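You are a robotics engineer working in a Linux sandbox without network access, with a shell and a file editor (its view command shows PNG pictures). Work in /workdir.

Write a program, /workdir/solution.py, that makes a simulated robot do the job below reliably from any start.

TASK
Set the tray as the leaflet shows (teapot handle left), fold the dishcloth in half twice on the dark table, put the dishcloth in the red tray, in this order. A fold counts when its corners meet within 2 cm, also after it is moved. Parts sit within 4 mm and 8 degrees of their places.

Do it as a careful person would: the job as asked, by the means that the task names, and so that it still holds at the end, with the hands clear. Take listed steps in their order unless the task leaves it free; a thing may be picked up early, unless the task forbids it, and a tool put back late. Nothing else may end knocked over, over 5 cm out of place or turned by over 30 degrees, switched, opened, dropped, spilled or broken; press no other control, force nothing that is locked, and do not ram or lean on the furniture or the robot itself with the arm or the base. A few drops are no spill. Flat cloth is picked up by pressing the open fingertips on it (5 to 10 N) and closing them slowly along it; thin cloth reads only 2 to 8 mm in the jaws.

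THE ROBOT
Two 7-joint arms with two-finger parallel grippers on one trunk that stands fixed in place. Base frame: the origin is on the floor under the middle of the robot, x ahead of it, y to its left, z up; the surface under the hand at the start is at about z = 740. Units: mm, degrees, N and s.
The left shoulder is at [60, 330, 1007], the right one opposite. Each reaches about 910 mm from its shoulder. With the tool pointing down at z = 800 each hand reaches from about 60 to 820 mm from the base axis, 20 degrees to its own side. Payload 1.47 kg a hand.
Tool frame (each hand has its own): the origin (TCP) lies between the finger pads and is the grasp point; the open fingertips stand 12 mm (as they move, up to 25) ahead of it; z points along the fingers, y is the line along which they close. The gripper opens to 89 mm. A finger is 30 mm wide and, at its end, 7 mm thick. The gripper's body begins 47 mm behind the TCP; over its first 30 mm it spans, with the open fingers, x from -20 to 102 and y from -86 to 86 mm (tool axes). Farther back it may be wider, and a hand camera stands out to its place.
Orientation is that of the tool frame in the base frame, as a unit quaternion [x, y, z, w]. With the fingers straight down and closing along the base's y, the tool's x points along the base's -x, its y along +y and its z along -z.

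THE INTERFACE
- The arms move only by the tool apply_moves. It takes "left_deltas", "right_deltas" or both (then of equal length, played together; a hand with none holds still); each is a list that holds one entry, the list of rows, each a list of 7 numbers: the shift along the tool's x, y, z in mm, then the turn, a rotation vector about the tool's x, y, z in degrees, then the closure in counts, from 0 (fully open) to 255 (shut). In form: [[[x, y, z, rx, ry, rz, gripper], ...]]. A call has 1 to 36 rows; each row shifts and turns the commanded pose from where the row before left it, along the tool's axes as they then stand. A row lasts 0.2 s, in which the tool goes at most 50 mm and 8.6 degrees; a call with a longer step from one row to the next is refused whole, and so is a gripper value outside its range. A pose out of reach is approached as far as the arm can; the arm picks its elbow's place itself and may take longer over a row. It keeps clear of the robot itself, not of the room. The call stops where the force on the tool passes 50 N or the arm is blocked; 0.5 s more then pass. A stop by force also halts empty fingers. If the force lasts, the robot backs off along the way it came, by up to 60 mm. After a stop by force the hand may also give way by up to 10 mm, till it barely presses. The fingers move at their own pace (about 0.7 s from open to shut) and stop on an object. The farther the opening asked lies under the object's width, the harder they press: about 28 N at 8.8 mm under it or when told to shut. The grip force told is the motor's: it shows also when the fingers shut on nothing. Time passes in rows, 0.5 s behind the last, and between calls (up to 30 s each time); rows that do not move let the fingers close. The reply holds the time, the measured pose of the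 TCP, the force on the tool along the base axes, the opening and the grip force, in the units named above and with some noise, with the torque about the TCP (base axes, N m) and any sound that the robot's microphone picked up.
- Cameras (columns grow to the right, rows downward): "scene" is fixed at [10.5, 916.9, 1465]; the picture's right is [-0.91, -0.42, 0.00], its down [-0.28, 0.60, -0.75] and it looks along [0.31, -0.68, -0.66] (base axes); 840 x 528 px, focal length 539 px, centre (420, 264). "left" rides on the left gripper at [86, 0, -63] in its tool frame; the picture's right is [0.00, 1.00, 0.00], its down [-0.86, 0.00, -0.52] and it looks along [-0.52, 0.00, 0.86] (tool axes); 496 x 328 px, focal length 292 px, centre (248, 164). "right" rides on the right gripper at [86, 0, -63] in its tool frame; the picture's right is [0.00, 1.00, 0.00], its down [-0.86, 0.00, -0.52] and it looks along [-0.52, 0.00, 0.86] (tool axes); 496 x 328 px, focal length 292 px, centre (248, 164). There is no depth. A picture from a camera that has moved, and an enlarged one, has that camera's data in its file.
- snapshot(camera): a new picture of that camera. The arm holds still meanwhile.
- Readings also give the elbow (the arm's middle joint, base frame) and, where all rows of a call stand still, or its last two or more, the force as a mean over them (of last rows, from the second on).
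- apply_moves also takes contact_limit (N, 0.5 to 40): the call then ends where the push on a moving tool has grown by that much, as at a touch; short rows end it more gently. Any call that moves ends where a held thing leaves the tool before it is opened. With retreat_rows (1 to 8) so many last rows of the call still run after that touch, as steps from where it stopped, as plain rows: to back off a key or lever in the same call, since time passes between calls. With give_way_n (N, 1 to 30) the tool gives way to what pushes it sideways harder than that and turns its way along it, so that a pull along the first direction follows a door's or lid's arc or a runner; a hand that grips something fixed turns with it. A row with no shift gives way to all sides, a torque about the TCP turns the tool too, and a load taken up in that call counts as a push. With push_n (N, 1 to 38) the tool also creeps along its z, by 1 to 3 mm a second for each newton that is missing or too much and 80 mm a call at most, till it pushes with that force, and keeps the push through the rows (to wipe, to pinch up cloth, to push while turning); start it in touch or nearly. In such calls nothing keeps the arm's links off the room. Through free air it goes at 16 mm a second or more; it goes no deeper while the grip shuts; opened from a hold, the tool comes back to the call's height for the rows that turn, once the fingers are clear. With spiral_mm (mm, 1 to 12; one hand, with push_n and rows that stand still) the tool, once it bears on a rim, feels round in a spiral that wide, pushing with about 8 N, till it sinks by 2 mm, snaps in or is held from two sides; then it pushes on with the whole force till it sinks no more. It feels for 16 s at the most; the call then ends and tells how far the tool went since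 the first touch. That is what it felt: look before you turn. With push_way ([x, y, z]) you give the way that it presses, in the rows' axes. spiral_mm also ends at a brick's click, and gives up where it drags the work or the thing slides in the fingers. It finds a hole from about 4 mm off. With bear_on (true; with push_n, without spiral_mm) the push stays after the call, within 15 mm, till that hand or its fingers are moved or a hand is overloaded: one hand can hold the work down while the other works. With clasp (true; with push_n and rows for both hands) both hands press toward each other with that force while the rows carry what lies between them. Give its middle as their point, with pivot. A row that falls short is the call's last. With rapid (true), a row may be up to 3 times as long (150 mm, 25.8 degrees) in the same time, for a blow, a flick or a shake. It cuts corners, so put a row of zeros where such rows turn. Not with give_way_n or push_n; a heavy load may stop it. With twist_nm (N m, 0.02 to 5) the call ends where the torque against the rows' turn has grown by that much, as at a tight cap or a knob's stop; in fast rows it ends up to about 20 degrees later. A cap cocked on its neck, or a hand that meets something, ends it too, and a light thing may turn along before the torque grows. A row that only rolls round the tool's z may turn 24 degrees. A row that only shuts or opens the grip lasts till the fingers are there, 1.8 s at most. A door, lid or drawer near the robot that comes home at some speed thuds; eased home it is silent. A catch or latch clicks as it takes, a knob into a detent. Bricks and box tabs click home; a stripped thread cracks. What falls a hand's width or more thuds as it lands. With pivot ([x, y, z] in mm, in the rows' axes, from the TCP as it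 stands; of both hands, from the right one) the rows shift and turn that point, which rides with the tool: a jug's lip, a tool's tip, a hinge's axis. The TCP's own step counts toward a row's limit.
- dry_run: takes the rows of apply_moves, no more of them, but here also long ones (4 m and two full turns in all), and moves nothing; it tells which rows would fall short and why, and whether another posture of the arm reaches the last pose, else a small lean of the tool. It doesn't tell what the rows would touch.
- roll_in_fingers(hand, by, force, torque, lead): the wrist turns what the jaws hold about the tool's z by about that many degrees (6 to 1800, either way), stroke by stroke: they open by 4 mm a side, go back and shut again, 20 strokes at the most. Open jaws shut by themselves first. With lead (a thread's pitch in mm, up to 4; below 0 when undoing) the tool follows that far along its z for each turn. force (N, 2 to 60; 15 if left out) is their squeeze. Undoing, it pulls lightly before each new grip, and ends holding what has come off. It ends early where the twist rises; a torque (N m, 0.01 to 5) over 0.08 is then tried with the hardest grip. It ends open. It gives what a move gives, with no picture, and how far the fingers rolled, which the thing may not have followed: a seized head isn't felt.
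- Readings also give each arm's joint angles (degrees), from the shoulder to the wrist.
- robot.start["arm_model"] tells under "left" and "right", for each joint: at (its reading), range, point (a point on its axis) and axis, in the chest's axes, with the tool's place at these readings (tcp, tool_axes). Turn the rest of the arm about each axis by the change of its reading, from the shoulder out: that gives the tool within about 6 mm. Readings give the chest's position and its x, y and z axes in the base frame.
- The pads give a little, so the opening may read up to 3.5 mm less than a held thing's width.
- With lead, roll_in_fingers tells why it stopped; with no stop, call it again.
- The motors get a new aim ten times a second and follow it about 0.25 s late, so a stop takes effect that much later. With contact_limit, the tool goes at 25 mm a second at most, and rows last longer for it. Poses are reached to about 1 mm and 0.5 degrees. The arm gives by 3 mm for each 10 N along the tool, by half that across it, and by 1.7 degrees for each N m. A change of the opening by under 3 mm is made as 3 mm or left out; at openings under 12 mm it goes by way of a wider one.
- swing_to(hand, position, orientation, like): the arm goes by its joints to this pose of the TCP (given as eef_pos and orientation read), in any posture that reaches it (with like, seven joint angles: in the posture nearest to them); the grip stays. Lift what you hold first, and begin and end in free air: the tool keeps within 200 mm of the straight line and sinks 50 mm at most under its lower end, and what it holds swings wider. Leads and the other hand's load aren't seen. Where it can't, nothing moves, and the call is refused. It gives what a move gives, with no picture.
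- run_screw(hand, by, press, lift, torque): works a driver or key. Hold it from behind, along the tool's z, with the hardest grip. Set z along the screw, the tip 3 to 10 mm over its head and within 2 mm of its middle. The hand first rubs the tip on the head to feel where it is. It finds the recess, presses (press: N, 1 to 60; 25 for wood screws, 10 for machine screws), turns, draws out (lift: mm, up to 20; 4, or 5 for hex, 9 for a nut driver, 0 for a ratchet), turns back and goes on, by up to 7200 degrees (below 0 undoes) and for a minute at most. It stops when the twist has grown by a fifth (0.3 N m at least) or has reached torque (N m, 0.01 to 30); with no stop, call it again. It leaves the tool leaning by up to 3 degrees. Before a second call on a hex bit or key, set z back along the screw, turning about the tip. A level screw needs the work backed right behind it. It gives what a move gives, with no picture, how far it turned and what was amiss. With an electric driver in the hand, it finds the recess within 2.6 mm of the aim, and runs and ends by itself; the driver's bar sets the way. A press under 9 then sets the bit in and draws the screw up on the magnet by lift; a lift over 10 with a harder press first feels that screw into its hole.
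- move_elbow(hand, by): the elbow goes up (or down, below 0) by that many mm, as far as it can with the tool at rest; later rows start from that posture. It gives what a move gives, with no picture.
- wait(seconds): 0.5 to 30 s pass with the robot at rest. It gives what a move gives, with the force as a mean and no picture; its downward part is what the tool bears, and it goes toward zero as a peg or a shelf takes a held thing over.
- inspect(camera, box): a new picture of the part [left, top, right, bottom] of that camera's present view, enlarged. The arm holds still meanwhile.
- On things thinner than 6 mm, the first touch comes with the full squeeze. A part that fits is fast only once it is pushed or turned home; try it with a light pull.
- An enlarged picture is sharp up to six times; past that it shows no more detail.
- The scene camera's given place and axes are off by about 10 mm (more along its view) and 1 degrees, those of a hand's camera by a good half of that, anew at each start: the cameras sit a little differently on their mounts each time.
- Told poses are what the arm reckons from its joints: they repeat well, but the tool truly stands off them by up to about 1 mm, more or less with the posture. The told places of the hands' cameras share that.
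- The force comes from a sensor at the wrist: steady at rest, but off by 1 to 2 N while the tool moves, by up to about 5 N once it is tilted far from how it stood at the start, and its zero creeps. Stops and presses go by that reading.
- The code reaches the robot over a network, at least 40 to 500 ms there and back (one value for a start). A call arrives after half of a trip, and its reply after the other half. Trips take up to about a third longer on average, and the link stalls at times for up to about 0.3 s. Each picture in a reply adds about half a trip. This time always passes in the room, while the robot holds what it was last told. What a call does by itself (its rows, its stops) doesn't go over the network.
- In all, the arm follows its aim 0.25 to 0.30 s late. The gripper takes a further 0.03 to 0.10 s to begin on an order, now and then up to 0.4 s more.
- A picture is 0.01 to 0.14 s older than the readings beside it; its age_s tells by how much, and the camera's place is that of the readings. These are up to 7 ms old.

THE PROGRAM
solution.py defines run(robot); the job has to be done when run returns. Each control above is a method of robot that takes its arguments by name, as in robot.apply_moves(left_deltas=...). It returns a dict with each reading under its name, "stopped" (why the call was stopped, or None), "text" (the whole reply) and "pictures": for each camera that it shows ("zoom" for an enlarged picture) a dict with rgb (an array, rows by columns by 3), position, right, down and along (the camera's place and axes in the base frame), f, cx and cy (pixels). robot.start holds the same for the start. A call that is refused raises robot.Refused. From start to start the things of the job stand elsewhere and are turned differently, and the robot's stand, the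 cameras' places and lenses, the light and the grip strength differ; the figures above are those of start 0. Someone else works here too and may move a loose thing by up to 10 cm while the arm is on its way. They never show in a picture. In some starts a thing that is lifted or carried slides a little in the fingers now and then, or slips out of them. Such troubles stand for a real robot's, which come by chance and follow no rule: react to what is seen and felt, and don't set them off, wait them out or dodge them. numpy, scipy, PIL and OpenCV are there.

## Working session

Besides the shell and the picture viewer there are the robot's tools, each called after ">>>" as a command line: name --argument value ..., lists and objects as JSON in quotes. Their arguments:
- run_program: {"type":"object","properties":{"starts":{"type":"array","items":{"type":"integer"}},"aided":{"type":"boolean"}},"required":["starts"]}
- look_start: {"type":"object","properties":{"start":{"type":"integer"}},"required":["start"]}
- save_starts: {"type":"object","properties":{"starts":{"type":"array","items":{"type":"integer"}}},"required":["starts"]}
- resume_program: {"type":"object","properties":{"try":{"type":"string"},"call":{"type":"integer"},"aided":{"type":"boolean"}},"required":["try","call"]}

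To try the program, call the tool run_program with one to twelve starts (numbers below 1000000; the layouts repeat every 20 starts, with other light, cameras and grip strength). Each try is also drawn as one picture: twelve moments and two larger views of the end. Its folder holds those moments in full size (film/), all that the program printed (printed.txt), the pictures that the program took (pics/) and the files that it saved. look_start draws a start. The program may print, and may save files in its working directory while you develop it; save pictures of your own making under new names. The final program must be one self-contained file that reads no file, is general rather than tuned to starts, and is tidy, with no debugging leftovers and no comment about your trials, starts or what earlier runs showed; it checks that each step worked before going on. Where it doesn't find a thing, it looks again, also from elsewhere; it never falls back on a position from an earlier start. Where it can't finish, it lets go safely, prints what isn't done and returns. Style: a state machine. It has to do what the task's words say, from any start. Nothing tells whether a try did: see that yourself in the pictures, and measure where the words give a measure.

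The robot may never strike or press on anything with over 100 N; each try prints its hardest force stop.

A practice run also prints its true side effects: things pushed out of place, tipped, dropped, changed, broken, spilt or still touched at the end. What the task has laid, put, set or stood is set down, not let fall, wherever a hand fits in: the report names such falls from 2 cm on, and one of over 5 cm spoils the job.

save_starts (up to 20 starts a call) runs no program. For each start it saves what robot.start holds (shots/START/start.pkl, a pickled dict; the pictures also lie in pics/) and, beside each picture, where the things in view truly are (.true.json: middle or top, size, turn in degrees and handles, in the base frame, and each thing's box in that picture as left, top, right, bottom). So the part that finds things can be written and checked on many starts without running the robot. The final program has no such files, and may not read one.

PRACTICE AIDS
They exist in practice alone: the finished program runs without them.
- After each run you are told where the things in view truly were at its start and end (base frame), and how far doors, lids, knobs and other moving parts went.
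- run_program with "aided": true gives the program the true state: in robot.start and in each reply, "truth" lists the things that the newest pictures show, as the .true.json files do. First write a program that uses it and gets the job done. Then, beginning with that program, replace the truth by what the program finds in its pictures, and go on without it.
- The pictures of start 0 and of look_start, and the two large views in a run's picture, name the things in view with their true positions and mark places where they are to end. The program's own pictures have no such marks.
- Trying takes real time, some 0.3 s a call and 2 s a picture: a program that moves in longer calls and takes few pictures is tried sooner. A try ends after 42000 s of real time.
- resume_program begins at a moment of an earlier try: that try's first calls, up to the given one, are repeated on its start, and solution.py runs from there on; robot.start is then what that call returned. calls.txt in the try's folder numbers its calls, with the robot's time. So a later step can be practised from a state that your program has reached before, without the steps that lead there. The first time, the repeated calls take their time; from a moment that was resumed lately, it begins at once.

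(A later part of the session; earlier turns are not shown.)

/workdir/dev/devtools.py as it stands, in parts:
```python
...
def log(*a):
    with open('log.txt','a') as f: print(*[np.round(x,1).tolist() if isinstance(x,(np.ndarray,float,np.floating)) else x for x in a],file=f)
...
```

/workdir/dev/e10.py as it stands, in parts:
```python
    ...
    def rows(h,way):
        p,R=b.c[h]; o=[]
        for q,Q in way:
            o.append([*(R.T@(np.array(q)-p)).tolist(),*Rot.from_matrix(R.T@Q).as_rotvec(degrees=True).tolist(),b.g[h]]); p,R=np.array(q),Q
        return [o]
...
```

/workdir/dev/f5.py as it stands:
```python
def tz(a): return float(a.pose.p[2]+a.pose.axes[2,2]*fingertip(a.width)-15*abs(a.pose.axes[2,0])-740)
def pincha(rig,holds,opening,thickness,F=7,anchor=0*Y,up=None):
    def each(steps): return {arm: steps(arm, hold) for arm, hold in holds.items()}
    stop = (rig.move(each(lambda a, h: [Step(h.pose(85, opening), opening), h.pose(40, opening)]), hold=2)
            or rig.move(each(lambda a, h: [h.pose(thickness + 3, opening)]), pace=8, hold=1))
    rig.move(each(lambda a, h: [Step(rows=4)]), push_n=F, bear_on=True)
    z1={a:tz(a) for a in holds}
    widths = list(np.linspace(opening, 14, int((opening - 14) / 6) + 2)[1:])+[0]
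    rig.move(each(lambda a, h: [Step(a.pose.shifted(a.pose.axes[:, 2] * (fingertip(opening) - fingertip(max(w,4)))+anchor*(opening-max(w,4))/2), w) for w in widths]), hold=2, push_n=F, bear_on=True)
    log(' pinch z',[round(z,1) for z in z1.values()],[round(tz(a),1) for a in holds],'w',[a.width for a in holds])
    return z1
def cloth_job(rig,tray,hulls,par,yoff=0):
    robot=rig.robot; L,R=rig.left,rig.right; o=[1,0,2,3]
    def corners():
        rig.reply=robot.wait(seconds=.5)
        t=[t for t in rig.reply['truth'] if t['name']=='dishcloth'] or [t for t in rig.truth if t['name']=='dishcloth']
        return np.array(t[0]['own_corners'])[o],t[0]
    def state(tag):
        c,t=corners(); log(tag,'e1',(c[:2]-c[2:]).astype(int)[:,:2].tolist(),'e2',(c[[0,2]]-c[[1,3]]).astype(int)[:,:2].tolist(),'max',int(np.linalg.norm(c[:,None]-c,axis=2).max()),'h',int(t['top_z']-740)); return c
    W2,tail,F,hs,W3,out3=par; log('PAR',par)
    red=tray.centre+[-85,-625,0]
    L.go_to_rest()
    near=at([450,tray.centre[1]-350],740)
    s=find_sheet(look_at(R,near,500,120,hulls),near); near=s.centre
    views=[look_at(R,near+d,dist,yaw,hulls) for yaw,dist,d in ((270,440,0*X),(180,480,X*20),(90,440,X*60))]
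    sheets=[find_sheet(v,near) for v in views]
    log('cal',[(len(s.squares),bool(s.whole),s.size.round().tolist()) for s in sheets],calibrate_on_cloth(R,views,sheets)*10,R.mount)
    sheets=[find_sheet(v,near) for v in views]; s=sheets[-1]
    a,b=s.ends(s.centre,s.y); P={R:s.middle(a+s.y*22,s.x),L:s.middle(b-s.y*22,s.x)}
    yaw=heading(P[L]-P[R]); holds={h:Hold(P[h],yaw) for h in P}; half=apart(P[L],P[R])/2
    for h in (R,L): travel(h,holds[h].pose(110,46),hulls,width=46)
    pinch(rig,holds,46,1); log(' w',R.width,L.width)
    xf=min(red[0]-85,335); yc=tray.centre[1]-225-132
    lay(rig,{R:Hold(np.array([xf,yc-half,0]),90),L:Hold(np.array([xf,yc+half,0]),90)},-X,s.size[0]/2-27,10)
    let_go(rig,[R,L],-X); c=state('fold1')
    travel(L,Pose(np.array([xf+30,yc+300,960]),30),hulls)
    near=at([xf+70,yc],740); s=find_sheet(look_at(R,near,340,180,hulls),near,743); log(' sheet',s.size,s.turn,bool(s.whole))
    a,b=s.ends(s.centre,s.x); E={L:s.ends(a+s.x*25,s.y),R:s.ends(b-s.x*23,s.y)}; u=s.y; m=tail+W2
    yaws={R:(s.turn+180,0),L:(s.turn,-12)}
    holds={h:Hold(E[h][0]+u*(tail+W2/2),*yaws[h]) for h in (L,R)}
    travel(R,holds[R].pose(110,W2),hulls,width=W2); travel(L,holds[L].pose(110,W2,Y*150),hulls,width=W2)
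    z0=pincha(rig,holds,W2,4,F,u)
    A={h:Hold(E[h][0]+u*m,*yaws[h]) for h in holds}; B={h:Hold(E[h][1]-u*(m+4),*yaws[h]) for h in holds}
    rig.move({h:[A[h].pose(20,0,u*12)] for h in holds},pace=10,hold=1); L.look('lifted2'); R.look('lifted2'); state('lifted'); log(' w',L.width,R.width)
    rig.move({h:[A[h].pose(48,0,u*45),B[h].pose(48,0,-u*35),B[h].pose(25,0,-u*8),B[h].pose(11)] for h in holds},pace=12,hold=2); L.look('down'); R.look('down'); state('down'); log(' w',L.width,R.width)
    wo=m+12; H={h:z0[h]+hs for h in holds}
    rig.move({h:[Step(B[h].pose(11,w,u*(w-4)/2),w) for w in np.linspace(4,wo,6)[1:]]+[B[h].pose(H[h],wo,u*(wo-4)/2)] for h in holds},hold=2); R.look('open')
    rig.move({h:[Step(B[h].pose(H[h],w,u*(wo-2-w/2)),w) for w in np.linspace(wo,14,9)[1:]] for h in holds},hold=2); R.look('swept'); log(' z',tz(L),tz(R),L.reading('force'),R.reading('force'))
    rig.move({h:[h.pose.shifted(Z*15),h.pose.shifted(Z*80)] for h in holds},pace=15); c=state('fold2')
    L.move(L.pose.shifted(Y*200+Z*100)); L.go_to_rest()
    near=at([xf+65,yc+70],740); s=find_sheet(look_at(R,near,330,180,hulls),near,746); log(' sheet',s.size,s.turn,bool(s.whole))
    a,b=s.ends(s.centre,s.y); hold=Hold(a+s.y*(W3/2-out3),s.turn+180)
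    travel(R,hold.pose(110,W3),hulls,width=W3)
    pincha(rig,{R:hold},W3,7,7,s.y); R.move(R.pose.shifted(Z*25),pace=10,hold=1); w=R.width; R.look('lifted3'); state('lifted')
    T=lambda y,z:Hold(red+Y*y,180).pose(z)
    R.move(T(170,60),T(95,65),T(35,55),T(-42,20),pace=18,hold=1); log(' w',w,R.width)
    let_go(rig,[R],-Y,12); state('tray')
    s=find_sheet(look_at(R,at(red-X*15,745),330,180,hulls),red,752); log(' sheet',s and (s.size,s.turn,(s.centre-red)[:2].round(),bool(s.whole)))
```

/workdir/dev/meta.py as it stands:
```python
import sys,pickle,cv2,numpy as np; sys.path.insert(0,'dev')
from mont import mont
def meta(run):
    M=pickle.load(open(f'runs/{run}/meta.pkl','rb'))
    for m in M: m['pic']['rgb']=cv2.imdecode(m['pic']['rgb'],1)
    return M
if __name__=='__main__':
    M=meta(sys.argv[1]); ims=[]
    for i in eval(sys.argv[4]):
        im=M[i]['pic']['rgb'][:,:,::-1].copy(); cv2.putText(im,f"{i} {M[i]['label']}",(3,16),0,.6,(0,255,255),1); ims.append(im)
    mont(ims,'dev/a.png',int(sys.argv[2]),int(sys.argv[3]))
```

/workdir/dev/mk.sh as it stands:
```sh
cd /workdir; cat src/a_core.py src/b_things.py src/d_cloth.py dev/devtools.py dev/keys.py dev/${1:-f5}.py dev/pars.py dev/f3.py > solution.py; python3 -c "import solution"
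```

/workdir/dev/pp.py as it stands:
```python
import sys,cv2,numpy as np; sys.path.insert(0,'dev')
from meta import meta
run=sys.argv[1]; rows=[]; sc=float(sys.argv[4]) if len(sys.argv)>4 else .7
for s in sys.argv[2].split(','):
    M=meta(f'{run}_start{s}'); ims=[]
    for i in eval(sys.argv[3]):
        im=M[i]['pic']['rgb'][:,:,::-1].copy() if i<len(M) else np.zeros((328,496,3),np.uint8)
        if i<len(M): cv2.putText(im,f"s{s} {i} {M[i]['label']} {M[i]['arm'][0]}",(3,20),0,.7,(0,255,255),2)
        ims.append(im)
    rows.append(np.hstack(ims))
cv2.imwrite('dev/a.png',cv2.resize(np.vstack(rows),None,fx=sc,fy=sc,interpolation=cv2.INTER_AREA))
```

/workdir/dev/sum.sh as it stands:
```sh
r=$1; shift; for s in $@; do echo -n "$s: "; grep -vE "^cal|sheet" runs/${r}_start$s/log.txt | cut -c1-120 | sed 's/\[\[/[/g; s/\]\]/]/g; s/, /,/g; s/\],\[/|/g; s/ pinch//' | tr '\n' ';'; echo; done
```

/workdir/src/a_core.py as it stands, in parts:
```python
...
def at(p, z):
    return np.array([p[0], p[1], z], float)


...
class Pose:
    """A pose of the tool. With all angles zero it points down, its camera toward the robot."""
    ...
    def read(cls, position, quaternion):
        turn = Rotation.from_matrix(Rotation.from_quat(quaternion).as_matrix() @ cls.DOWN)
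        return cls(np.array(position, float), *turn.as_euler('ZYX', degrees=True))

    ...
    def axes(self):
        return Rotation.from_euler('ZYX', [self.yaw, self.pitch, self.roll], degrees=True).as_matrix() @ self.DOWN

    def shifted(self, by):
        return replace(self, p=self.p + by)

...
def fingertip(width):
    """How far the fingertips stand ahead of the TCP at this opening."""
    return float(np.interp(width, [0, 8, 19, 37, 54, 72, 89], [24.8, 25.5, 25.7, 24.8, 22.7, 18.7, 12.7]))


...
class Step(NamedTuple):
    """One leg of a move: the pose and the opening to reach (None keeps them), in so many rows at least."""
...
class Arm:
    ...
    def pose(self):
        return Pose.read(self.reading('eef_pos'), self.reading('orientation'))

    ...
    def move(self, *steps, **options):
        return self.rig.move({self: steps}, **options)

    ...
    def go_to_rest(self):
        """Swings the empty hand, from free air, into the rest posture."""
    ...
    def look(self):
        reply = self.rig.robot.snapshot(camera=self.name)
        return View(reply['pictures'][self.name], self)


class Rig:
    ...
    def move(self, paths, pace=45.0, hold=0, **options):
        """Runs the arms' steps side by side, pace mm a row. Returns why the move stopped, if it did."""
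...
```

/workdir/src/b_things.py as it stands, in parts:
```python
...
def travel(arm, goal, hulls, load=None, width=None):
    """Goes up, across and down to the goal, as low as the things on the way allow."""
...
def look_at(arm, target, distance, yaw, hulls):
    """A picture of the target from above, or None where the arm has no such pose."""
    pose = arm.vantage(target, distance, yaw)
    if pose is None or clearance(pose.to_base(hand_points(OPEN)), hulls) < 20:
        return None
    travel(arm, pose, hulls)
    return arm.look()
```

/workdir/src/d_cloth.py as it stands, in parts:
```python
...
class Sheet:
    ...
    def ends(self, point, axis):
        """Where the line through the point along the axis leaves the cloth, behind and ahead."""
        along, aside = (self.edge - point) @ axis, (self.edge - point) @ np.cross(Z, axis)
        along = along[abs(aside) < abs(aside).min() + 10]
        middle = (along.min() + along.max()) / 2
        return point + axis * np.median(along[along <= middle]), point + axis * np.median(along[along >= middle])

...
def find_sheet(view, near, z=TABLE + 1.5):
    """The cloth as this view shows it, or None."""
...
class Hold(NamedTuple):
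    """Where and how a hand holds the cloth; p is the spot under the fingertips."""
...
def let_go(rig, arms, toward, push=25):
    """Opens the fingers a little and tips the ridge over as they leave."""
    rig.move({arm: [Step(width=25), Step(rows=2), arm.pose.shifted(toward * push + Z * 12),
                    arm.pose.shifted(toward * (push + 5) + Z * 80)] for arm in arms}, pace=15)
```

```bash
cd /workdir; python3 - <<'E'
s=open('dev/f5.py').read()
head=s[:s.index("    z0=pincha(")].replace("W2,tail,F,hs,W3,out3=par","W2,tail,F,F2,W3,out3,roll3=par")
head=head.replace("def cloth_job","""def spread(rig,holds,opening,F,anchor,extra=6):
    rig.move({a:[Step(rows=5)] for a in holds},push_n=F,bear_on=True); z=[round(tz(a),1) for a in holds]
    w0={a:a.width for a in holds}
    rig.move({a:[Step(a.pose.shifted(a.pose.axes[:,2]*(fingertip(w0[a])-fingertip(w))-anchor*(w-w0[a])/2),w) for w in np.linspace(14,opening+extra,int(opening/6))] for a in holds},hold=2,push_n=F,bear_on=True)
    log(' spread z',z,[round(tz(a),1) for a in holds])
def cloth_job""")
body='''    z0=pincha(rig,holds,W2,4,F,u)
    A={h:Hold(E[h][0]+u*(m-2),*yaws[h]) for h in holds}
    rig.move({h:[A[h].pose(30,0,u*5)] for h in holds},pace=10,hold=1); L.look('lifted2'); R.look('lifted2'); state('lifted'); log(' w',L.width,R.width)
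    Lh=274-m
    rig.move({h:[A[h].pose(120,0,u*40),A[h].pose(Lh+20,0,u*20),A[h].pose(Lh+15,0,-u*(m+15))] for h in holds},pace=20,hold=5); state('hang')
    rig.move({h:[A[h].pose(Lh-20,0,-u*(m-25)),A[h].pose(Lh-120,0,u*(145-m)),A[h].pose(55,0,u*(115-m))] for h in holds},pace=15,hold=2); R.look('laid'); c=state('laid')
    inset=float((E[R][0]-c0[[0,2]].mean(0))@s.x)
    for k,(hh,back) in enumerate(((32,-12),(14,0))):
        d=at(c[[1,3]].mean(0)+s.x*inset-E[R][0],0); log(' d',d[:2])
        rig.move({h:[A[h].pose(hh,0,d+u*back)] for h in holds},pace=8,hold=2); c=corners()[0]
    L.look('down'); R.look('down'); state('down'); log(' w',L.width,R.width)
    spread(rig,holds,W2,F2,u); R.look('open'); state('open')
    rig.move({h:[h.pose.shifted(Z*15),h.pose.shifted(Z*80)] for h in holds},pace=10); c=state('fold2')
    L.move(L.pose.shifted(Y*200+Z*100)); L.go_to_rest()
    near=at([xf+65,yc-60],740); s=find_sheet(look_at(R,near,330,180,hulls),near,746); log(' sheet',s.size,s.turn,bool(s.whole))
    a,b=s.ends(s.centre-s.y*12,s.x); hold=Hold(a+s.x*(W3/2-out3),s.turn+90)
    travel(R,hold.pose(110,W3),hulls,width=W3)
    pincha(rig,{R:hold},W3,7,7,s.x); R.move(R.pose.shifted(Z*25),pace=10,hold=1); w=R.width; R.look('lifted3'); state('lifted')
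    m3=W3-out3-2; T=lambda x,z:Hold(red+X*(x-86+m3)-Y*12,90).pose(z); Lh=171-m3
    R.move(hold.pose(Lh+70,0,X*40),T(Lh+25,Lh+70),T(Lh+25,Lh+20),pace=20,hold=4); state('hang')
    R.move(T(Lh-15,Lh-10),T(0,20),pace=12,hold=1); log(' w',w,R.width); R.look('down3'); state('down')
    spread(rig,[R],W3-10,4,X); R.move(R.pose.shifted(Z*15),R.pose.shifted(Z*80),pace=10); state('tray')
    s=find_sheet(look_at(R,at(red-X*15,745),330,180,hulls),red,752); log(' sheet',s and (s.size,s.turn,(s.centre-red)[:2].round(),bool(s.whole)))
'''
open('dev/f6.py','w').write(head.replace("c=state('fold1')","c0=c=state('fold1')")+body)
E
cat > dev/pars.py <<'E'
PARS={10:(50,9,7,4,56,10,0),15:(56,9,7,7,62,10,0),12:(62,9,9,4,50,10,0),8:(50,9,9,7,68,10,0),0:(56,-6,7,4,56,10,0),9:(62,-6,7,7,62,10,0)}
E
sh dev/mk.sh f6
```

```text
(no output)
```

>>> run_program --starts '[10,15,12,8,0,9]' --aided true

```text
start 10: the program ran to its end; ended at 168 s after 76 calls; force stops 0; side effects: none; picture: runs/025_start10/film.png
truly, at the start (base frame, mm): clay teapot middle [274.0, 381.0, 772.0], turned -10.0 degrees; tea strainer middle [231.0, 251.0, 758.0], turned 99.0 degrees; teapot lid middle [244.0, 170.0, 756.0], turned 87.0 degrees; green tea caddy middle [549.0, 506.0, 775.0], turned -78.0 degrees; caddy lid middle [341.0, 224.0, 750.0], turned 95.0 degrees; tasting cup middle [314.0, 514.0, 765.0], turned -79.0 degrees; tasting cup middle [650.0, 605.0, 765.0], turned -61.0 degrees; tasting cup middle [459.0, 543.0, 765.0], turned 46.0 degrees; tasting cup middle [344.0, 623.0, 765.0], turned 60.0 degrees; dishcloth middle [428.0, -33.0, 741.0], its own corners [[243.0, 98.0, 741.0], [261.0, -175.0, 741.0], [604.0, -158.0, 741.0], [586.0, 115.0, 742.0]],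 100% lying open; dark table top [530.0, 100.0, 740.0], turned -90.0 degrees; towel basket top [400.0, -300.0, 745.0], turned -90.0 degrees; bamboo tea tray middle [485.0, 325.0, 748.0], turned -90.0 degrees; tea tray leaflet middle [721.0, 326.0, 873.0], turned -96.0 degrees; red tray middle [400.0, -300.0, 755.0], turned -90.0 degrees
truly, at the end (base frame, mm): clay teapot middle [274.0, 381.0, 772.0], turned -10.0 degrees; tea strainer middle [231.0, 251.0, 758.0], turned 99.0 degrees; teapot lid middle [244.0, 170.0, 756.0], turned 87.0 degrees; green tea caddy middle [549.0, 506.0, 775.0], turned -78.0 degrees; caddy lid middle [341.0, 224.0, 750.0], turned 95.0 degrees; tasting cup middle [314.0, 514.0, 765.0], turned -79.0 degrees; tasting cup middle [650.0, 605.0, 765.0], turned -61.0 degrees; tasting cup middle [459.0, 543.0, 765.0], turned 46.0 degrees; tasting cup middle [344.0, 623.0, 765.0], turned 60.0 degrees; dishcloth middle [440.0, -273.0, 761.0], its own corners [[479.0, -193.0, 741.0], [471.0, -384.0, 746.0], [454.0, -386.0, 747.0], [509.0, -181.0, 746.0]], 31% lying open; dark table top [530.0, 100.0, 740.0], turned -90.0 degrees; towel basket top [400.0, -300.0, 745.0], turned -90.0 degrees; red tray middle [400.0, -300.0, 755.0], turned -90.0 degrees; bamboo tea tray middle [485.0, 325.0, 748.0], turned -90.0 degrees; tea tray leaflet middle [721.0, 326.0, 873.0], turned -96.0 degrees

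start 15: the program ran to its end; ended at 155 s after 76 calls; force stops 0; side effects: none; picture: runs/025_start15/film.png
truly, at the start (base frame, mm): clay teapot middle [361.0, 380.0, 772.0], turned 1.0 degrees; tea strainer middle [326.0, 255.0, 758.0], turned 90.0 degrees; teapot lid middle [287.0, 166.0, 756.0], turned 92.0 degrees; green tea caddy middle [311.0, 520.0, 775.0], turned 139.0 degrees; caddy lid middle [401.0, 169.0, 750.0], turned 104.0 degrees; tasting cup middle [461.0, 614.0, 765.0], turned -47.0 degrees; tasting cup middle [621.0, 515.0, 765.0], turned 72.0 degrees; tasting cup middle [395.0, 517.0, 765.0], turned 165.0 degrees; tasting cup middle [562.0, 624.0, 765.0], turned 100.0 degrees; dishcloth middle [487.0, -35.0, 741.0], its own corners [[323.0, 120.0, 741.0], [302.0, -152.0, 741.0], [644.0, -184.0, 741.0], [664.0, 89.0, 742.0]], 100% lying open; dark table top [580.0, 100.0, 740.0], turned -90.0 degrees; towel basket top [450.0, -300.0, 745.0], turned -90.0 degrees; bamboo tea tray middle [535.0, 325.0, 748.0], turned -90.0 degrees; red tray middle [450.0, -300.0, 755.0], turned -90.0 degrees; tea tray leaflet middle [782.0, 252.0, 873.0], turned -87.0 degrees
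truly, at the end (base frame, mm): clay teapot middle [361.0, 380.0, 772.0], turned 1.0 degrees; tea strainer middle [326.0, 255.0, 758.0], turned 90.0 degrees; teapot lid middle [287.0, 166.0, 756.0], turned 92.0 degrees; green tea caddy middle [311.0, 520.0, 775.0], turned 139.0 degrees; caddy lid middle [401.0, 169.0, 750.0], turned 104.0 degrees; tasting cup middle [461.0, 614.0, 765.0], turned -47.0 degrees; tasting cup middle [621.0, 515.0, 765.0], turned 72.0 degrees; tasting cup middle [395.0, 517.0, 765.0], turned 165.0 degrees; tasting cup middle [562.0, 624.0, 765.0], turned 100.0 degrees; dishcloth middle [461.0, -297.0, 752.0], its own corners [[563.0, -359.0, 746.0], [536.0, -335.0, 752.0], [535.0, -340.0, 750.0], [536.0, -325.0, 746.0]], 28% lying open; dark table top [580.0, 100.0, 740.0], turned -90.0 degrees; towel basket top [450.0, -300.0, 745.0], turned -90.0 degrees; red tray middle [450.0, -300.0, 755.0], turned -90.0 degrees; bamboo tea tray middle [535.0, 325.0, 748.0], turned -90.0 degrees; tea tray leaflet middle [782.0, 252.0, 873.0], turned -87.0 degrees

start 12: the program ran to its end; ended at 161 s after 76 calls; force stops 0; side effects: none; picture: runs/025_start12/film.png
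truly, at the start (base frame, mm): clay teapot middle [309.0, 373.0, 772.0], turned -1.0 degrees; tea strainer middle [246.0, 188.0, 758.0], turned 69.0 degrees; teapot lid middle [267.0, 101.0, 756.0], turned 89.0 degrees; green tea caddy middle [342.0, 191.0, 775.0], turned 100.0 degrees; caddy lid middle [350.0, 109.0, 750.0], turned 85.0 degrees; tasting cup middle [265.0, 505.0, 765.0], turned 41.0 degrees; tasting cup middle [435.0, 468.0, 765.0], turned 103.0 degrees; tasting cup middle [454.0, 573.0, 765.0], turned -117.0 degrees; tasting cup middle [639.0, 484.0, 765.0], turned 52.0 degrees; dishcloth middle [370.0, -80.0, 741.0], its own corners [[199.0, 68.0, 741.0], [191.0, -205.0, 741.0], [533.0, -221.0, 741.0], [541.0, 53.0, 742.0]], 100% lying open; dark table top [530.0, 50.0, 740.0], turned -90.0 degrees; towel basket top [400.0, -350.0, 745.0], turned -90.0 degrees; bamboo tea tray middle [485.0, 275.0, 748.0], turned -90.0 degrees; tea tray leaflet middle [752.0, 202.0, 873.0], turned -87.0 degrees
truly, at the end (base frame, mm): clay teapot middle [309.0, 373.0, 772.0], turned -1.0 degrees; tea strainer middle [246.0, 188.0, 758.0], turned 69.0 degrees; teapot lid middle [267.0, 101.0, 756.0], turned 89.0 degrees; green tea caddy middle [342.0, 191.0, 775.0], turned 100.0 degrees; caddy lid middle [350.0, 109.0, 750.0], turned 85.0 degrees; tasting cup middle [265.0, 505.0, 765.0], turned 41.0 degrees; tasting cup middle [435.0, 468.0, 765.0], turned 103.0 degrees; tasting cup middle [454.0, 573.0, 765.0], turned -117.0 degrees; tasting cup middle [639.0, 484.0, 765.0], turned 52.0 degrees; dishcloth middle [391.0, -357.0, 758.0], its own corners [[401.0, -391.0, 746.0], [344.0, -395.0, 769.0], [514.0, -270.0, 748.0], [433.0, -429.0, 746.0]], 31%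 lying open; dark table top [530.0, 50.0, 740.0], turned -90.0 degrees; towel basket top [400.0, -350.0, 745.0], turned -90.0 degrees; red tray middle [400.0, -350.0, 755.0], turned -90.0 degrees; bamboo tea tray middle [485.0, 275.0, 748.0], turned -90.0 degrees; tea tray leaflet middle [752.0, 202.0, 873.0], turned -87.0 degrees

start 8: the program ran to its end; ended at 194 s after 76 calls; force stops 0; side effects: none; picture: runs/025_start8/film.png
truly, at the start (base frame, mm): clay teapot middle [324.0, 327.0, 772.0], turned -3.0 degrees; tea strainer middle [302.0, 192.0, 758.0], turned 75.0 degrees; teapot lid middle [299.0, 106.0, 756.0], turned 96.0 degrees; green tea caddy middle [401.0, 210.0, 775.0], turned 91.0 degrees; caddy lid middle [417.0, 93.0, 750.0], turned -84.0 degrees; tasting cup middle [323.0, 465.0, 765.0], turned 72.0 degrees; tasting cup middle [492.0, 542.0, 765.0], turned -27.0 degrees; tasting cup middle [629.0, 555.0, 765.0], turned 134.0 degrees; tasting cup middle [429.0, 456.0, 765.0], turned -8.0 degrees; dishcloth middle [425.0, -88.0, 741.0], its own corners [[251.0, 57.0, 741.0], [248.0, -217.0, 741.0], [591.0, -227.0, 741.0], [594.0, 47.0, 742.0]], 100% lying open; dark table top [580.0, 50.0, 740.0], turned -90.0 degrees; towel basket top [450.0, -350.0, 745.0], turned -90.0 degrees; bamboo tea tray middle [535.0, 275.0, 748.0], turned -90.0 degrees; tea tray leaflet middle [762.0, 263.0, 873.0], turned -84.0 degrees; red tray middle [450.0, -350.0, 755.0], turned -90.0 degrees
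truly, at the end (base frame, mm): clay teapot middle [324.0, 327.0, 772.0], turned -3.0 degrees; tea strainer middle [302.0, 192.0, 758.0], turned 75.0 degrees; teapot lid middle [299.0, 106.0, 756.0], turned 96.0 degrees; green tea caddy middle [401.0, 210.0, 775.0], turned 91.0 degrees; caddy lid middle [417.0, 93.0, 750.0], turned -84.0 degrees; tasting cup middle [323.0, 465.0, 765.0], turned 72.0 degrees; tasting cup middle [492.0, 542.0, 765.0], turned -27.0 degrees; tasting cup middle [629.0, 555.0, 765.0], turned 134.0 degrees; tasting cup middle [429.0, 456.0, 765.0], turned -8.0 degrees; dishcloth middle [423.0, -352.0, 759.0], its own corners [[457.0, -412.0, 747.0], [480.0, -318.0, 747.0], [468.0, -384.0, 747.0], [522.0, -437.0, 746.0]], 29% lying open; dark table top [580.0, 50.0, 740.0], turned -90.0 degrees; towel basket top [450.0, -350.0, 745.0], turned -90.0 degrees; red tray middle [450.0, -350.0, 755.0], turned -90.0 degrees; bamboo tea tray middle [535.0, 275.0, 748.0], turned -90.0 degrees; tea tray leaflet middle [762.0, 263.0, 873.0], turned -84.0 degrees

start 0: the program ran to its end; ended at 152 s after 76 calls; force stops 0; side effects: none; picture: runs/025_start0/film.png
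truly, at the start (base frame, mm): clay teapot middle [306.0, 307.0, 772.0], turned 4.0 degrees; tea strainer middle [249.0, 138.0, 758.0], turned 90.0 degrees; teapot lid middle [247.0, 55.0, 756.0], turned 78.0 degrees; green tea caddy middle [328.0, 168.0, 775.0], turned 87.0 degrees; caddy lid middle [338.0, 66.0, 750.0], turned 70.0 degrees; tasting cup middle [541.0, 437.0, 765.0], turned 134.0 degrees; tasting cup middle [255.0, 472.0, 765.0], turned -59.0 degrees; tasting cup middle [371.0, 447.0, 765.0], turned 74.0 degrees; tasting cup middle [432.0, 537.0, 765.0], turned -119.0 degrees; dishcloth middle [378.0, -133.0, 741.0], its own corners [[205.0, 13.0, 741.0], [200.0, -261.0, 741.0], [543.0, -273.0, 741.0], [548.0, 1.0, 742.0]], 100% lying open; dark table top [530.0, 0.0, 740.0], turned -90.0 degrees; towel basket top [400.0, -400.0, 745.0], turned -90.0 degrees; bamboo tea tray middle [485.0, 225.0, 748.0], turned -90.0 degrees; tea tray leaflet middle [755.0, 148.0, 873.0], turned -90.0 degrees; red tray middle [400.0, -400.0, 755.0], turned -90.0 degrees
truly, at the end (base frame, mm): clay teapot middle [306.0, 307.0, 772.0], turned 4.0 degrees; tea strainer middle [249.0, 138.0, 758.0], turned 90.0 degrees; teapot lid middle [247.0, 55.0, 756.0], turned 78.0 degrees; green tea caddy middle [328.0, 168.0, 775.0], turned 87.0 degrees; caddy lid middle [338.0, 66.0, 750.0], turned 70.0 degrees; tasting cup middle [541.0, 437.0, 765.0], turned 134.0 degrees; tasting cup middle [255.0, 472.0, 765.0], turned -59.0 degrees; tasting cup middle [371.0, 447.0, 765.0], turned 74.0 degrees; tasting cup middle [432.0, 537.0, 765.0], turned -119.0 degrees; dishcloth middle [408.0, -398.0, 757.0], its own corners [[450.0, -460.0, 746.0], [407.0, -371.0, 759.0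], [504.0, -412.0, 753.0], [486.0, -416.0, 746.0]], 29% lying open; dark table top [530.0, 0.0, 740.0], turned -90.0 degrees; towel basket top [400.0, -400.0, 745.0], turned -90.0 degrees; red tray middle [400.0, -400.0, 755.0], turned -90.0 degrees; bamboo tea tray middle [485.0, 225.0, 748.0], turned -90.0 degrees

start 9: the program ran to its end; ended at 165 s after 76 calls; force stops 0; side effects: none; picture: runs/025_start9/film.png
truly, at the start (base frame, mm): clay teapot middle [340.0, 283.0, 772.0], turned -3.0 degrees; tea strainer middle [321.0, 150.0, 758.0], turned 110.0 degrees; teapot lid middle [314.0, 62.0, 756.0], turned 93.0 degrees; green tea caddy middle [405.0, 152.0, 775.0], turned 87.0 degrees; caddy lid middle [400.0, 66.0, 750.0], turned 94.0 degrees; tasting cup middle [390.0, 400.0, 765.0], turned 94.0 degrees; tasting cup middle [598.0, 442.0, 765.0], turned -101.0 degrees; tasting cup middle [514.0, 423.0, 765.0], turned -13.0 degrees; tasting cup middle [469.0, 545.0, 765.0], turned -31.0 degrees; dishcloth middle [436.0, -135.0, 741.0], its own corners [[254.0, 0.0, 741.0], [266.0, -273.0, 741.0], [609.0, -264.0, 741.0], [597.0, 9.0, 742.0]], 100% lying open; dark table top [580.0, 0.0, 740.0], turned -90.0 degrees; towel basket top [450.0, -400.0, 745.0], turned -90.0 degrees; bamboo tea tray middle [535.0, 225.0, 748.0], turned -90.0 degrees
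truly, at the end (base frame, mm): clay teapot middle [340.0, 283.0, 772.0], turned -3.0 degrees; tea strainer middle [321.0, 150.0, 758.0], turned 110.0 degrees; teapot lid middle [314.0, 62.0, 756.0], turned 93.0 degrees; green tea caddy middle [405.0, 152.0, 775.0], turned 87.0 degrees; caddy lid middle [400.0, 66.0, 750.0], turned 94.0 degrees; tasting cup middle [390.0, 400.0, 765.0], turned 94.0 degrees; tasting cup middle [598.0, 442.0, 765.0], turned -101.0 degrees; tasting cup middle [514.0, 423.0, 765.0], turned -13.0 degrees; tasting cup middle [469.0, 545.0, 765.0], turned -31.0 degrees; dishcloth middle [469.0, -410.0, 754.0], its own corners [[548.0, -491.0, 753.0], [532.0, -401.0, 747.0], [554.0, -404.0, 749.0], [563.0, -494.0, 746.0]], 33% lying open; dark table top [580.0, 0.0, 740.0], turned -90.0 degrees; towel basket top [450.0, -400.0, 745.0], turned -90.0 degrees; red tray middle [450.0, -400.0, 755.0], turned -90.0 degrees; bamboo tea tray middle [535.0, 225.0, 748.0], turned -90.0 degrees
```

```bash
cd /workdir; sh dev/sum.sh 025 10 15 12 8 0 9;  python3 dev/pp.py 025 10,15,12,8,0,9 "(7,10,11,12,13,15)" .65
```

```text
10: PAR (50,9,7,4,56,10,0); w 2.2 2.2;fold1 e1 [-4,1|1,1] e2 [4,-273|9,-273] max 274 h 18; z [2.6,2.7] [1.6,2.9] w [5.5,4.4];lifted e1 [-3,4|1,3] e2 [8,-224|12,-225] max 228 h 43; w 5.5 4.4;hang e1 [-3,3|11,-11] e2 [39,-19|53,-33] max 215 h 248;laid e1 [-3,3|14,-28] e2 [45,117|62,86] max 131 h 72; d [-54.0,0.2]; d [-49.5,12.7];down e1 [-3,3|18,-23] e2 [-8,60|13,34] max 60 h 32; w 5.5 4.4; spread z [5.5,7.2] [1.9,4.3];open e1 [-4,9|19,-23] e2 [-10,52|13,20] max 53 h 26;fold2 e1 [-5,9|18,-23] e2 [-10,52|13,20] max 53 h 27; z [2.5] [3.3] w [4.4];lifted e1 [2,13|19,-22] e2 [-14,48|3,13] max 50 h 55;hang e1 [-2,10|-23,-17] e2 [27,-141|6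,-168] max 170 h 173; w 4.4 4.4;down e1 [17,5|-31,-12] e2 [-12,-190|-60,-207] max 215 h 59; spread z [11.6] [6.4];tray e1 [17,2|-30,-12] e2 [-8,-191|-55,-205] max 212 h 58;
15: PAR (56,9,7,7,62,10,0); w 2.5 2.5;fold1 e1 [-7,0|1,0] e2 [-1,-273|7,-273] max 273 h 18; z [2.6,2.0] [1.4,2.3] w [2.5,6.5];lifted e1 [-4,5|1,3] e2 [-1,-223|4,-225] max 228 h 43; w 2.5 6.1;hang e1 [-2,3|7,-12] e2 [-13,-17|-4,-32] max 210 h 241;laid e1 [-3,4|6,-10] e2 [-11,123|-2,109] max 129 h 72; d [-0.5,-14.0]; d [-0.5,-14.0];down e1 [-4,2|6,-10] e2 [-12,54|-2,42] max 55 h 32; w 2.5 4.4; spread z [5.4,5.0] [2.4,3.5];open e1 [-5,14|7,-9] e2 [-17,49|-5,26] max 52 h 22;fold2 e1 [-5,10|7,-10] e2 [-17,46|-5,26] max 49 h 23; z [2.1] [2.9] w [6.1];lifted e1 [-2,21|8,-8] e2 [-24,40|-14,11] max 46 h 60;hang e1 [-8,20|61,-36] e2 [-14,28|55,-28] max 71 h 172; w 5.5 5.5;down e1 [2,5|27,-35] e2 [-27,24|-2,-16] max 44 h 53; spread z [13.8] [11.9];tray e1 [1,5|27,-34] e2 [-27,24|-1,-15] max 43 h 32;
12: PAR (62,9,9,4,50,10,0); w 2.3 2.3;fold1 e1 [-8,0|2,0] e2 [-1,-274|9,-274] max 274 h 18; z [0.1,1.9] [0.5,2.0] w [12.8,12.8];lifted e1 [-14,-20|2,2] e2 [-2,-242|14,-220] max 242 h 42; w 12.1 12.8;STOP 88.1 the move fell short [('left',[321.0,-206.0,987.0|47.0,22.0,26.0,88.0,-22.0,69.0,-102.0]),('right';hang e1 [-111,-39|-98,78] e2 [-10,-134|3,-17] max 245 h 239;laid e1 [-135,-56|-96,71] e2 [-30,-36|9,91] max 146 h 74; d [-58.0,46.6]; d [-59.5,73.6];down e1 [-81,-75|-107,23] e2 [-29,-35|-55,63] max 138 h 33; w 12.1 12.8; spread z [7.1,4.8] [0.1,1.9];open e1 [-74,-40|-106,24] e2 [-30,-39|-62,25] max 137 h 30;fold2 e1 [-73,-42|-105,25] e2 [-30,-40|-62,27] max 136 h 34; z [3.8] [5.5] w [3.6];lifted e1 [-81,-45|-106,16] e2 [-38,-34|-63,27] max 148 h 66;hang e1 [0,-139|14,19] e2 [34,7|48,165] max 203 h 189; w 3.2 3.2;down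 e1 [-158,-132|-29,34] e2 [-68,-7|61,159] max 206 h 57; spread z [12.3] [10.5];tray e1 [-170,-125|-32,38] e2 [-57,-4|81,159] max 212 h 54;
8: PAR (50,9,9,7,68,10,0); w 2.3 2.3;fold1 e1 [-7,4|-1,3] e2 [-10,-273|-4,-274] max 277 h 20; z [0.6,1.8] [0.5,2.3] w [3.9,2.3];lifted e1 [-24,-33|-2,4] e2 [-31,-267|-9,-230] max 268 h 45; w 3.6 2.3;STOP 104.4 the move fell short [('left',[336.0,-199.0,999.0|44.0,22.0,28.0,87.0,-23.0,70.0,-103.0]),('right;hang e1 [-29,-36|-76,52] e2 [53,-101|6,-13] max 243 h 254;laid e1 [-34,9|-79,37] e2 [50,41|5,69] max 98 h 78; d [-44.0,52.5]; d [-46.5,53.5];down e1 [-16,27|-77,33] e2 [23,58|-38,64] max 105 h 54; w 3.6 2.3; spread z [5.8,2.3] [-0.9,1.8];open e1 [-17,65|-78,28] e2 [23,62|-38,25] max 105 h 52;fold2 e1 [-16,62|-78,27] e2 [26,62|-36,27] max 103 h 52; z [2.3] [3.8] w [8.3];lifted e1 [4,66|-83,39] e2 [39,68|-48,41] max 115 h 77;hang e1 [14,62|-12,-5] e2 [38,93|12,26] max 117 h 186; w 7.5 7.3;down e1 [18,59|-65,23] e2 [21,84|-62,48] max 115 h 71; spread z [13.4] [10.1];tray e1 [12,66|-65,25] e2 [23,94|-54,53] max 126 h 56;
0: PAR (56,-6,7,4,56,10,0); w 2.3 2.3;fold1 e1 [-7,0|1,1] e2 [-1,-274|7,-273] max 274 h 18; z [0.9,1.5] [2.0,2.4] w [3.4,3.0];lifted e1 [-22,-55|0,2] e2 [-17,-272|5,-215] max 272 h 56; w 3.4 3.0;STOP 82.8 the move fell short [('left',[322.0,-200.0,1001.0|44.0,21.0,29.0,88.0,-23.0,71.0,-102.0]),('right;hang e1 [-102,7|-78,0] e2 [-30,-13|-6,-20] max 253 h 266;laid e1 [-109,-18|-84,61] e2 [-35,5|-10,84] max 136 h 87; d [-33.5,57.6]; d [-40.0,63.6];down e1 [-88,-22|-92,52] e2 [-43,-3|-47,71] max 143 h 46; w 3.4 2.7; spread z [11.8,6.7] [6.5,2.0];open e1 [-88,-8|-92,49] e2 [-45,-3|-49,54] max 144 h 52;fold2 e1 [-97,-3|-92,50] e2 [-45,-3|-40,50] max 144 h 45; z [4.7] [5.0] w [6.1];lifted e1 [-101,-1|-97,49] e2 [-41,-3|-37,47]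 max 145 h 51;hang e1 [-56,46|6,-50] e2 [-10,106|52,10] max 114 h 168; w 3.4 3.4;down e1 [-99,40|-27,-46] e2 [-52,91|20,5] max 106 h 45; spread z [12.2] [8.5];tray e1 [-97,41|-36,-44] e2 [-43,89|18,4] max 105 h 40;
9: PAR (62,-6,7,7,62,10,0); w 2.5 2.5;fold1 e1 [-5,3|-1,3] e2 [4,-274|8,-274] max 277 h 18; z [0.8,1.3] [1.2,2.1] w [3.7,5.9];lifted e1 [-4,0|-1,4] e2 [1,-216|4,-212] max 219 h 58; w 3.7 3.1;STOP 90.2 the move fell short [('left',[340.0,-196.0,994.0|42.0,22.0,30.0,88.0,-24.0,70.0,-102.0]),('right';hang e1 [-4,0|-20,2] e2 [-8,-26|-24,-24] max 249 h 266;laid e1 [-4,0|-11,19] e2 [-9,41|-16,60] max 90 h 89; d [4.9,62.4]; d [5.4,61.4];down e1 [-4,0|-11,20] e2 [-4,44|-11,64] max 69 h 49; w 3.7 3.1; spread z [6.1,4.4] [1.8,2.3];open e1 [-14,-2|-14,19] e2 [-7,28|-7,49] max 51 h 44;fold2 e1 [-15,-2|-13,18] e2 [-8,28|-6,48] max 50 h 43; z [4.6] [5.6] w [6.5];lifted e1 [-16,-3|-18,18] e2 [-6,22|-8,43] max 46 h 55;hang e1 [6,2|-4,-33] e2 [27,102|17,67] max 105 h 167; w 5.9 5.9;down e1 [-22,3|-15,5] e2 [-17,87|-10,89] max 97 h 48; spread z [12.2] [7.9];tray e1 [-22,3|-15,3] e2 [-16,90|-9,90] max 98 h 42;
```

View /workdir/dev/a.png

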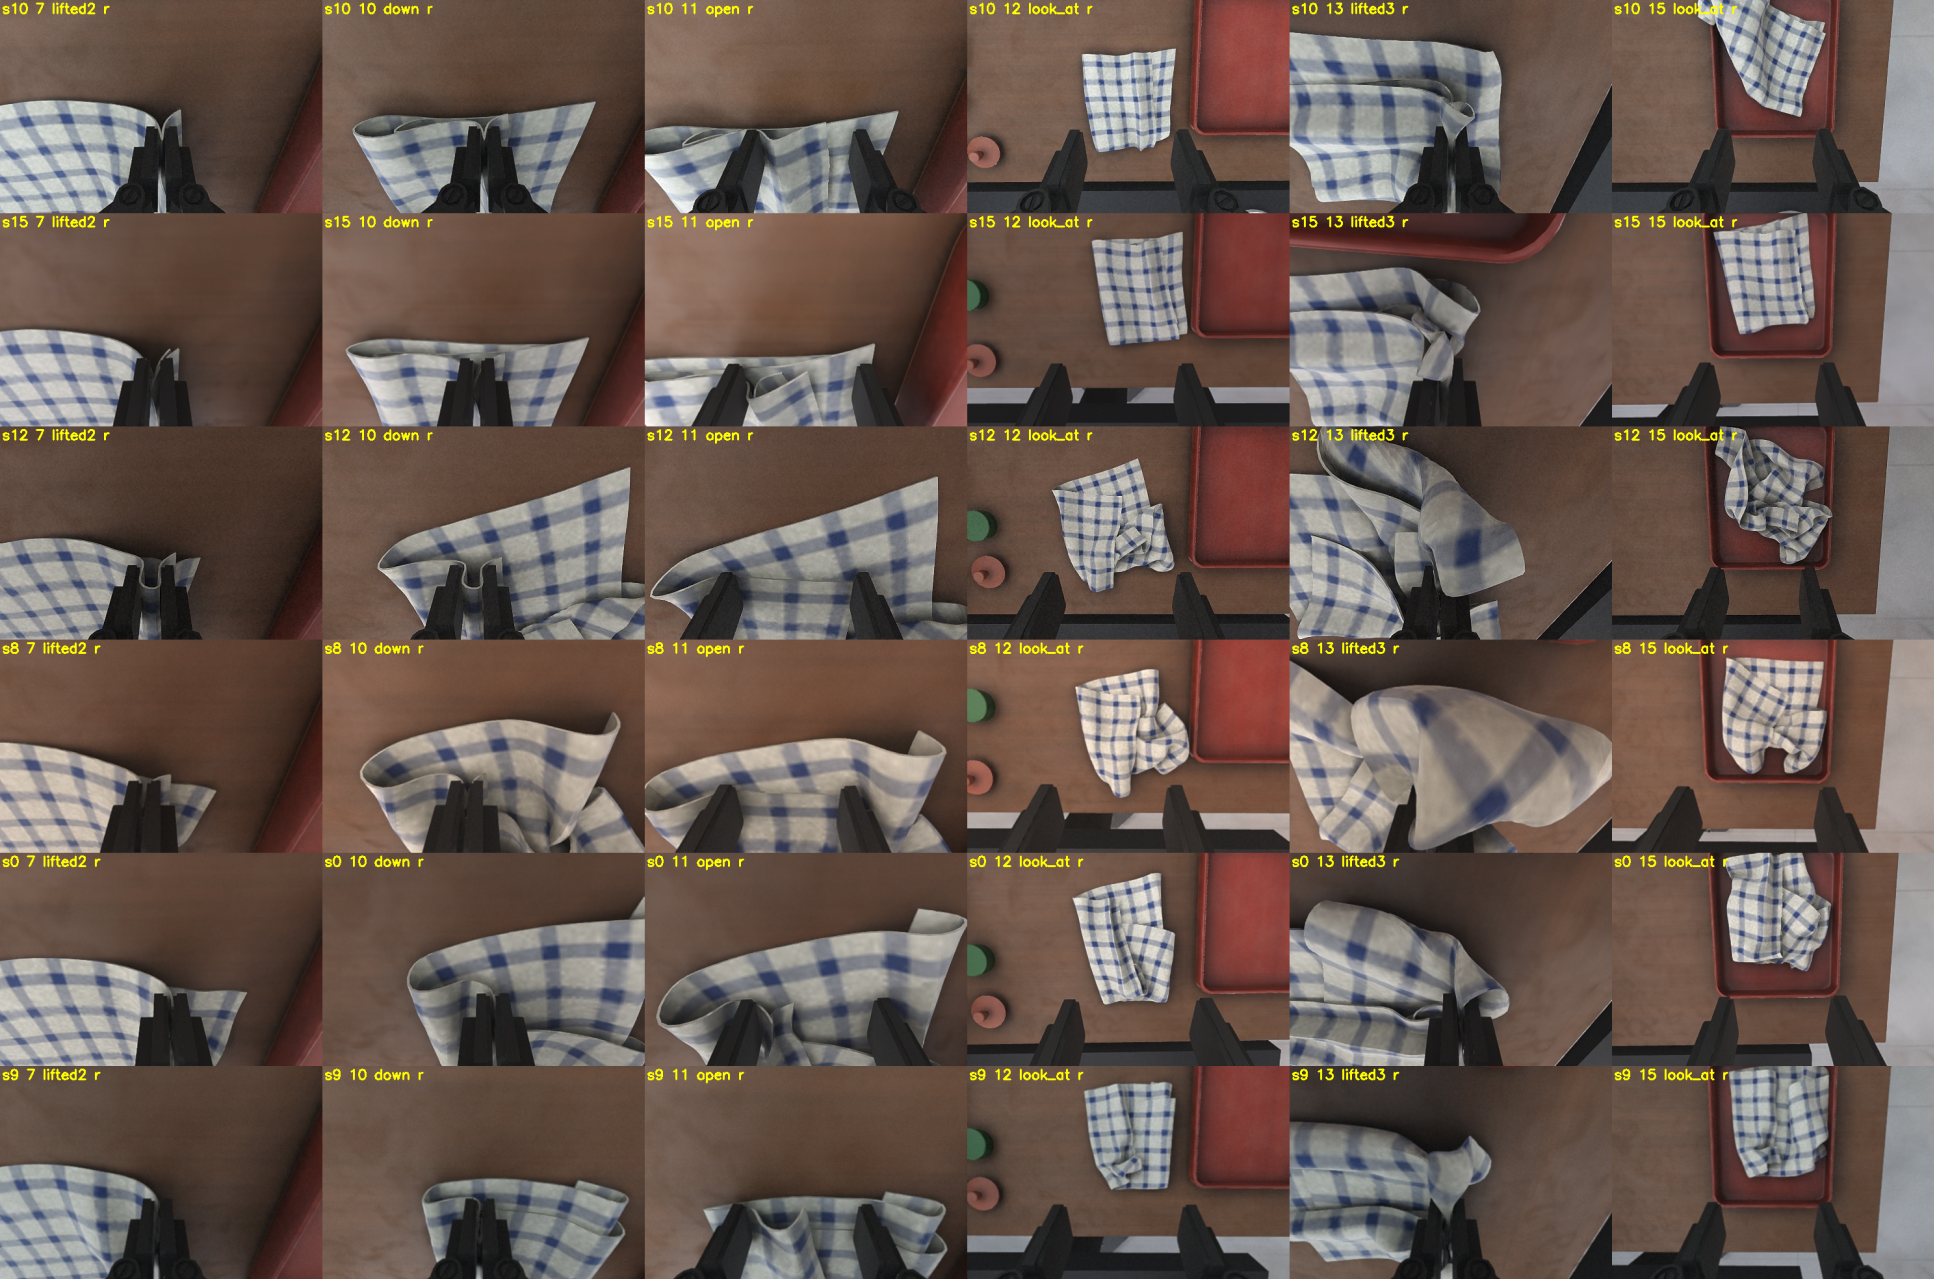

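```bash
cd /workdir; python3 - <<'E'
s=open('dev/f6.py').read()
head=s[:s.index("    z0=pincha(")].replace("W2,tail,F,F2,W3,out3,roll3=par","W2,tail,F,F2,pin,W3,out3=par")
body='''    for k in range(4):
        z0=pincha(rig,holds,W2,4,F,u)
        A={h:Hold(E[h][0]+u*m,*yaws[h]) for h in holds}; B={h:Hold(E[h][1]-u*(m-2),*yaws[h]) for h in holds}
        rig.move({h:[A[h].pose(14,0,u*0)] for h in holds},pace=8,hold=1); R.look('lifted2'); c=state('lifted'); log(' w',L.width,R.width)
        if abs(c[0,1]-c[2,1])<10 and 3<R.width<9 and L.width>2: break
        rig.move({h:[A[h].pose(5,0,-u*2)] for h in holds},pace=5,hold=1); spread(rig,holds,W2,F,u,10)
        rig.move({h:[h.pose.shifted(Z*15),h.pose.shifted(Z*70)] for h in holds},pace=12); c=state('undone'); R.look('undone')
    rig.move({h:[A[h].pose(25,0,u*15),A[h].pose(48,0,u*45),B[h].pose(48,0,-u*35),B[h].pose(25,0,-u*8),B[h].pose(13)] for h in holds},pace=12,hold=2); state('down')
    rig.move({h:[Step(B[h].pose(13,w,u*(w-4)/2),w) for w in (20,35,50)]+[B[h].pose(35,50,u*35),B[h].pose(70,50,u*35)] for h in holds},pace=12,hold=1); R.look('open'); state('open')
    Q={h:Hold(E[h][1]-u*pin,*yaws[h]) for h in holds}
    rig.move({h:[Step(Q[h].pose(60),0,3)] for h in holds},hold=3); rig.move({h:[Q[h].pose(9)] for h in holds},pace=10,hold=1); R.look('pinned')
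    spread(rig,holds,83,F2,u); R.look('swept'); state('swept')
    rig.move({h:[h.pose.shifted(Z*15),h.pose.shifted(Z*80)] for h in holds},pace=12); c=state('fold2')
    L.move(L.pose.shifted(Y*200+Z*100)); L.go_to_rest()
    near=at([xf+65,yc+70],740); s=find_sheet(look_at(R,near,330,180,hulls),near,746); log(' sheet',s.size,s.turn,bool(s.whole))
    a,b=s.ends(s.centre,s.y); hold=Hold(a+s.y*(W3/2-out3),s.turn+180)
    travel(R,hold.pose(110,W3),hulls,width=W3); R.move(hold.pose(45,W3))
    g=Hold(b-s.y*24+s.x*12,s.turn+270,-20); travel(L,g.pose(100,60,Y*60),hulls,width=60); L.move(g.pose(50,60),g.pose(10,60),pace=15,hold=1); L.move(Step(rows=4),push_n=6,bear_on=True); log(' pin z',tz(L)); state('pinned')
    pincha(rig,{R:hold},W3,7,7,s.y,45); state('pinched'); L.move(L.pose.shifted(Z*20),L.pose.shifted(Z*90+Y*100),Step(Pose(L.pose.p+Z*150+Y*200,L.pose.yaw,0))); R.move(R.pose.shifted(Z*25),pace=10,hold=1); w=R.width; R.look('lifted3'); state('lifted')
    T=lambda y,z:Hold(red+Y*y,180).pose(z)
    R.move(T(170,55),T(95,60),T(35,50),T(-30,20),pace=15,hold=1); log(' w',w,R.width); state('down')
    let_go(rig,[R],-Y,20); state('tray')
    s=find_sheet(look_at(R,at(red-X*15,745),330,180,hulls),red,752); log(' sheet',s and (s.size,s.turn,(s.centre-red)[:2].round(),bool(s.whole)))
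'''
head=head.replace("anchor=0*Y,up=None","anchor=0*Y,up=85").replace("Step(h.pose(85, opening), opening)","Step(h.pose(up, opening), opening)")
open('dev/f7.py','w').write(head+body)
E
cat > dev/pars.py <<'E'
PARS={10:(54,9,7,4,100,50,12),15:(50,9,7,6,100,44,12),12:(54,9,7,6,92,56,12),8:(50,9,7,4,92,50,12),0:(46,9,7,4,100,44,12),9:(50,6,7,6,100,38,12)}
E
sh dev/mk.sh f7; cat > dev/pp.py <<'E'
import sys,cv2,numpy as np; sys.path.insert(0,'dev')
from meta import meta
run=sys.argv[1]; rows=[]; sc=float(sys.argv[4]) if len(sys.argv)>4 else .7
for s in sys.argv[2].split(','):
    M=meta(f'{run}_start{s}'); ims=[]
    for i in eval(sys.argv[3]):
        ok=-len(M)<=i<len(M)
        im=M[i]['pic']['rgb'][:,:,::-1].copy() if ok else np.zeros((328,496,3),np.uint8)
        if ok: cv2.putText(im,f"s{s} {i} {M[i]['label']} {M[i]['arm'][0]}",(3,20),0,.7,(0,255,255),2)
        ims.append(im)
    rows.append(np.hstack(ims))
cv2.imwrite('dev/a.png',cv2.resize(np.vstack(rows),None,fx=sc,fy=sc,interpolation=cv2.INTER_AREA))
E
```

```text
(no output)
```

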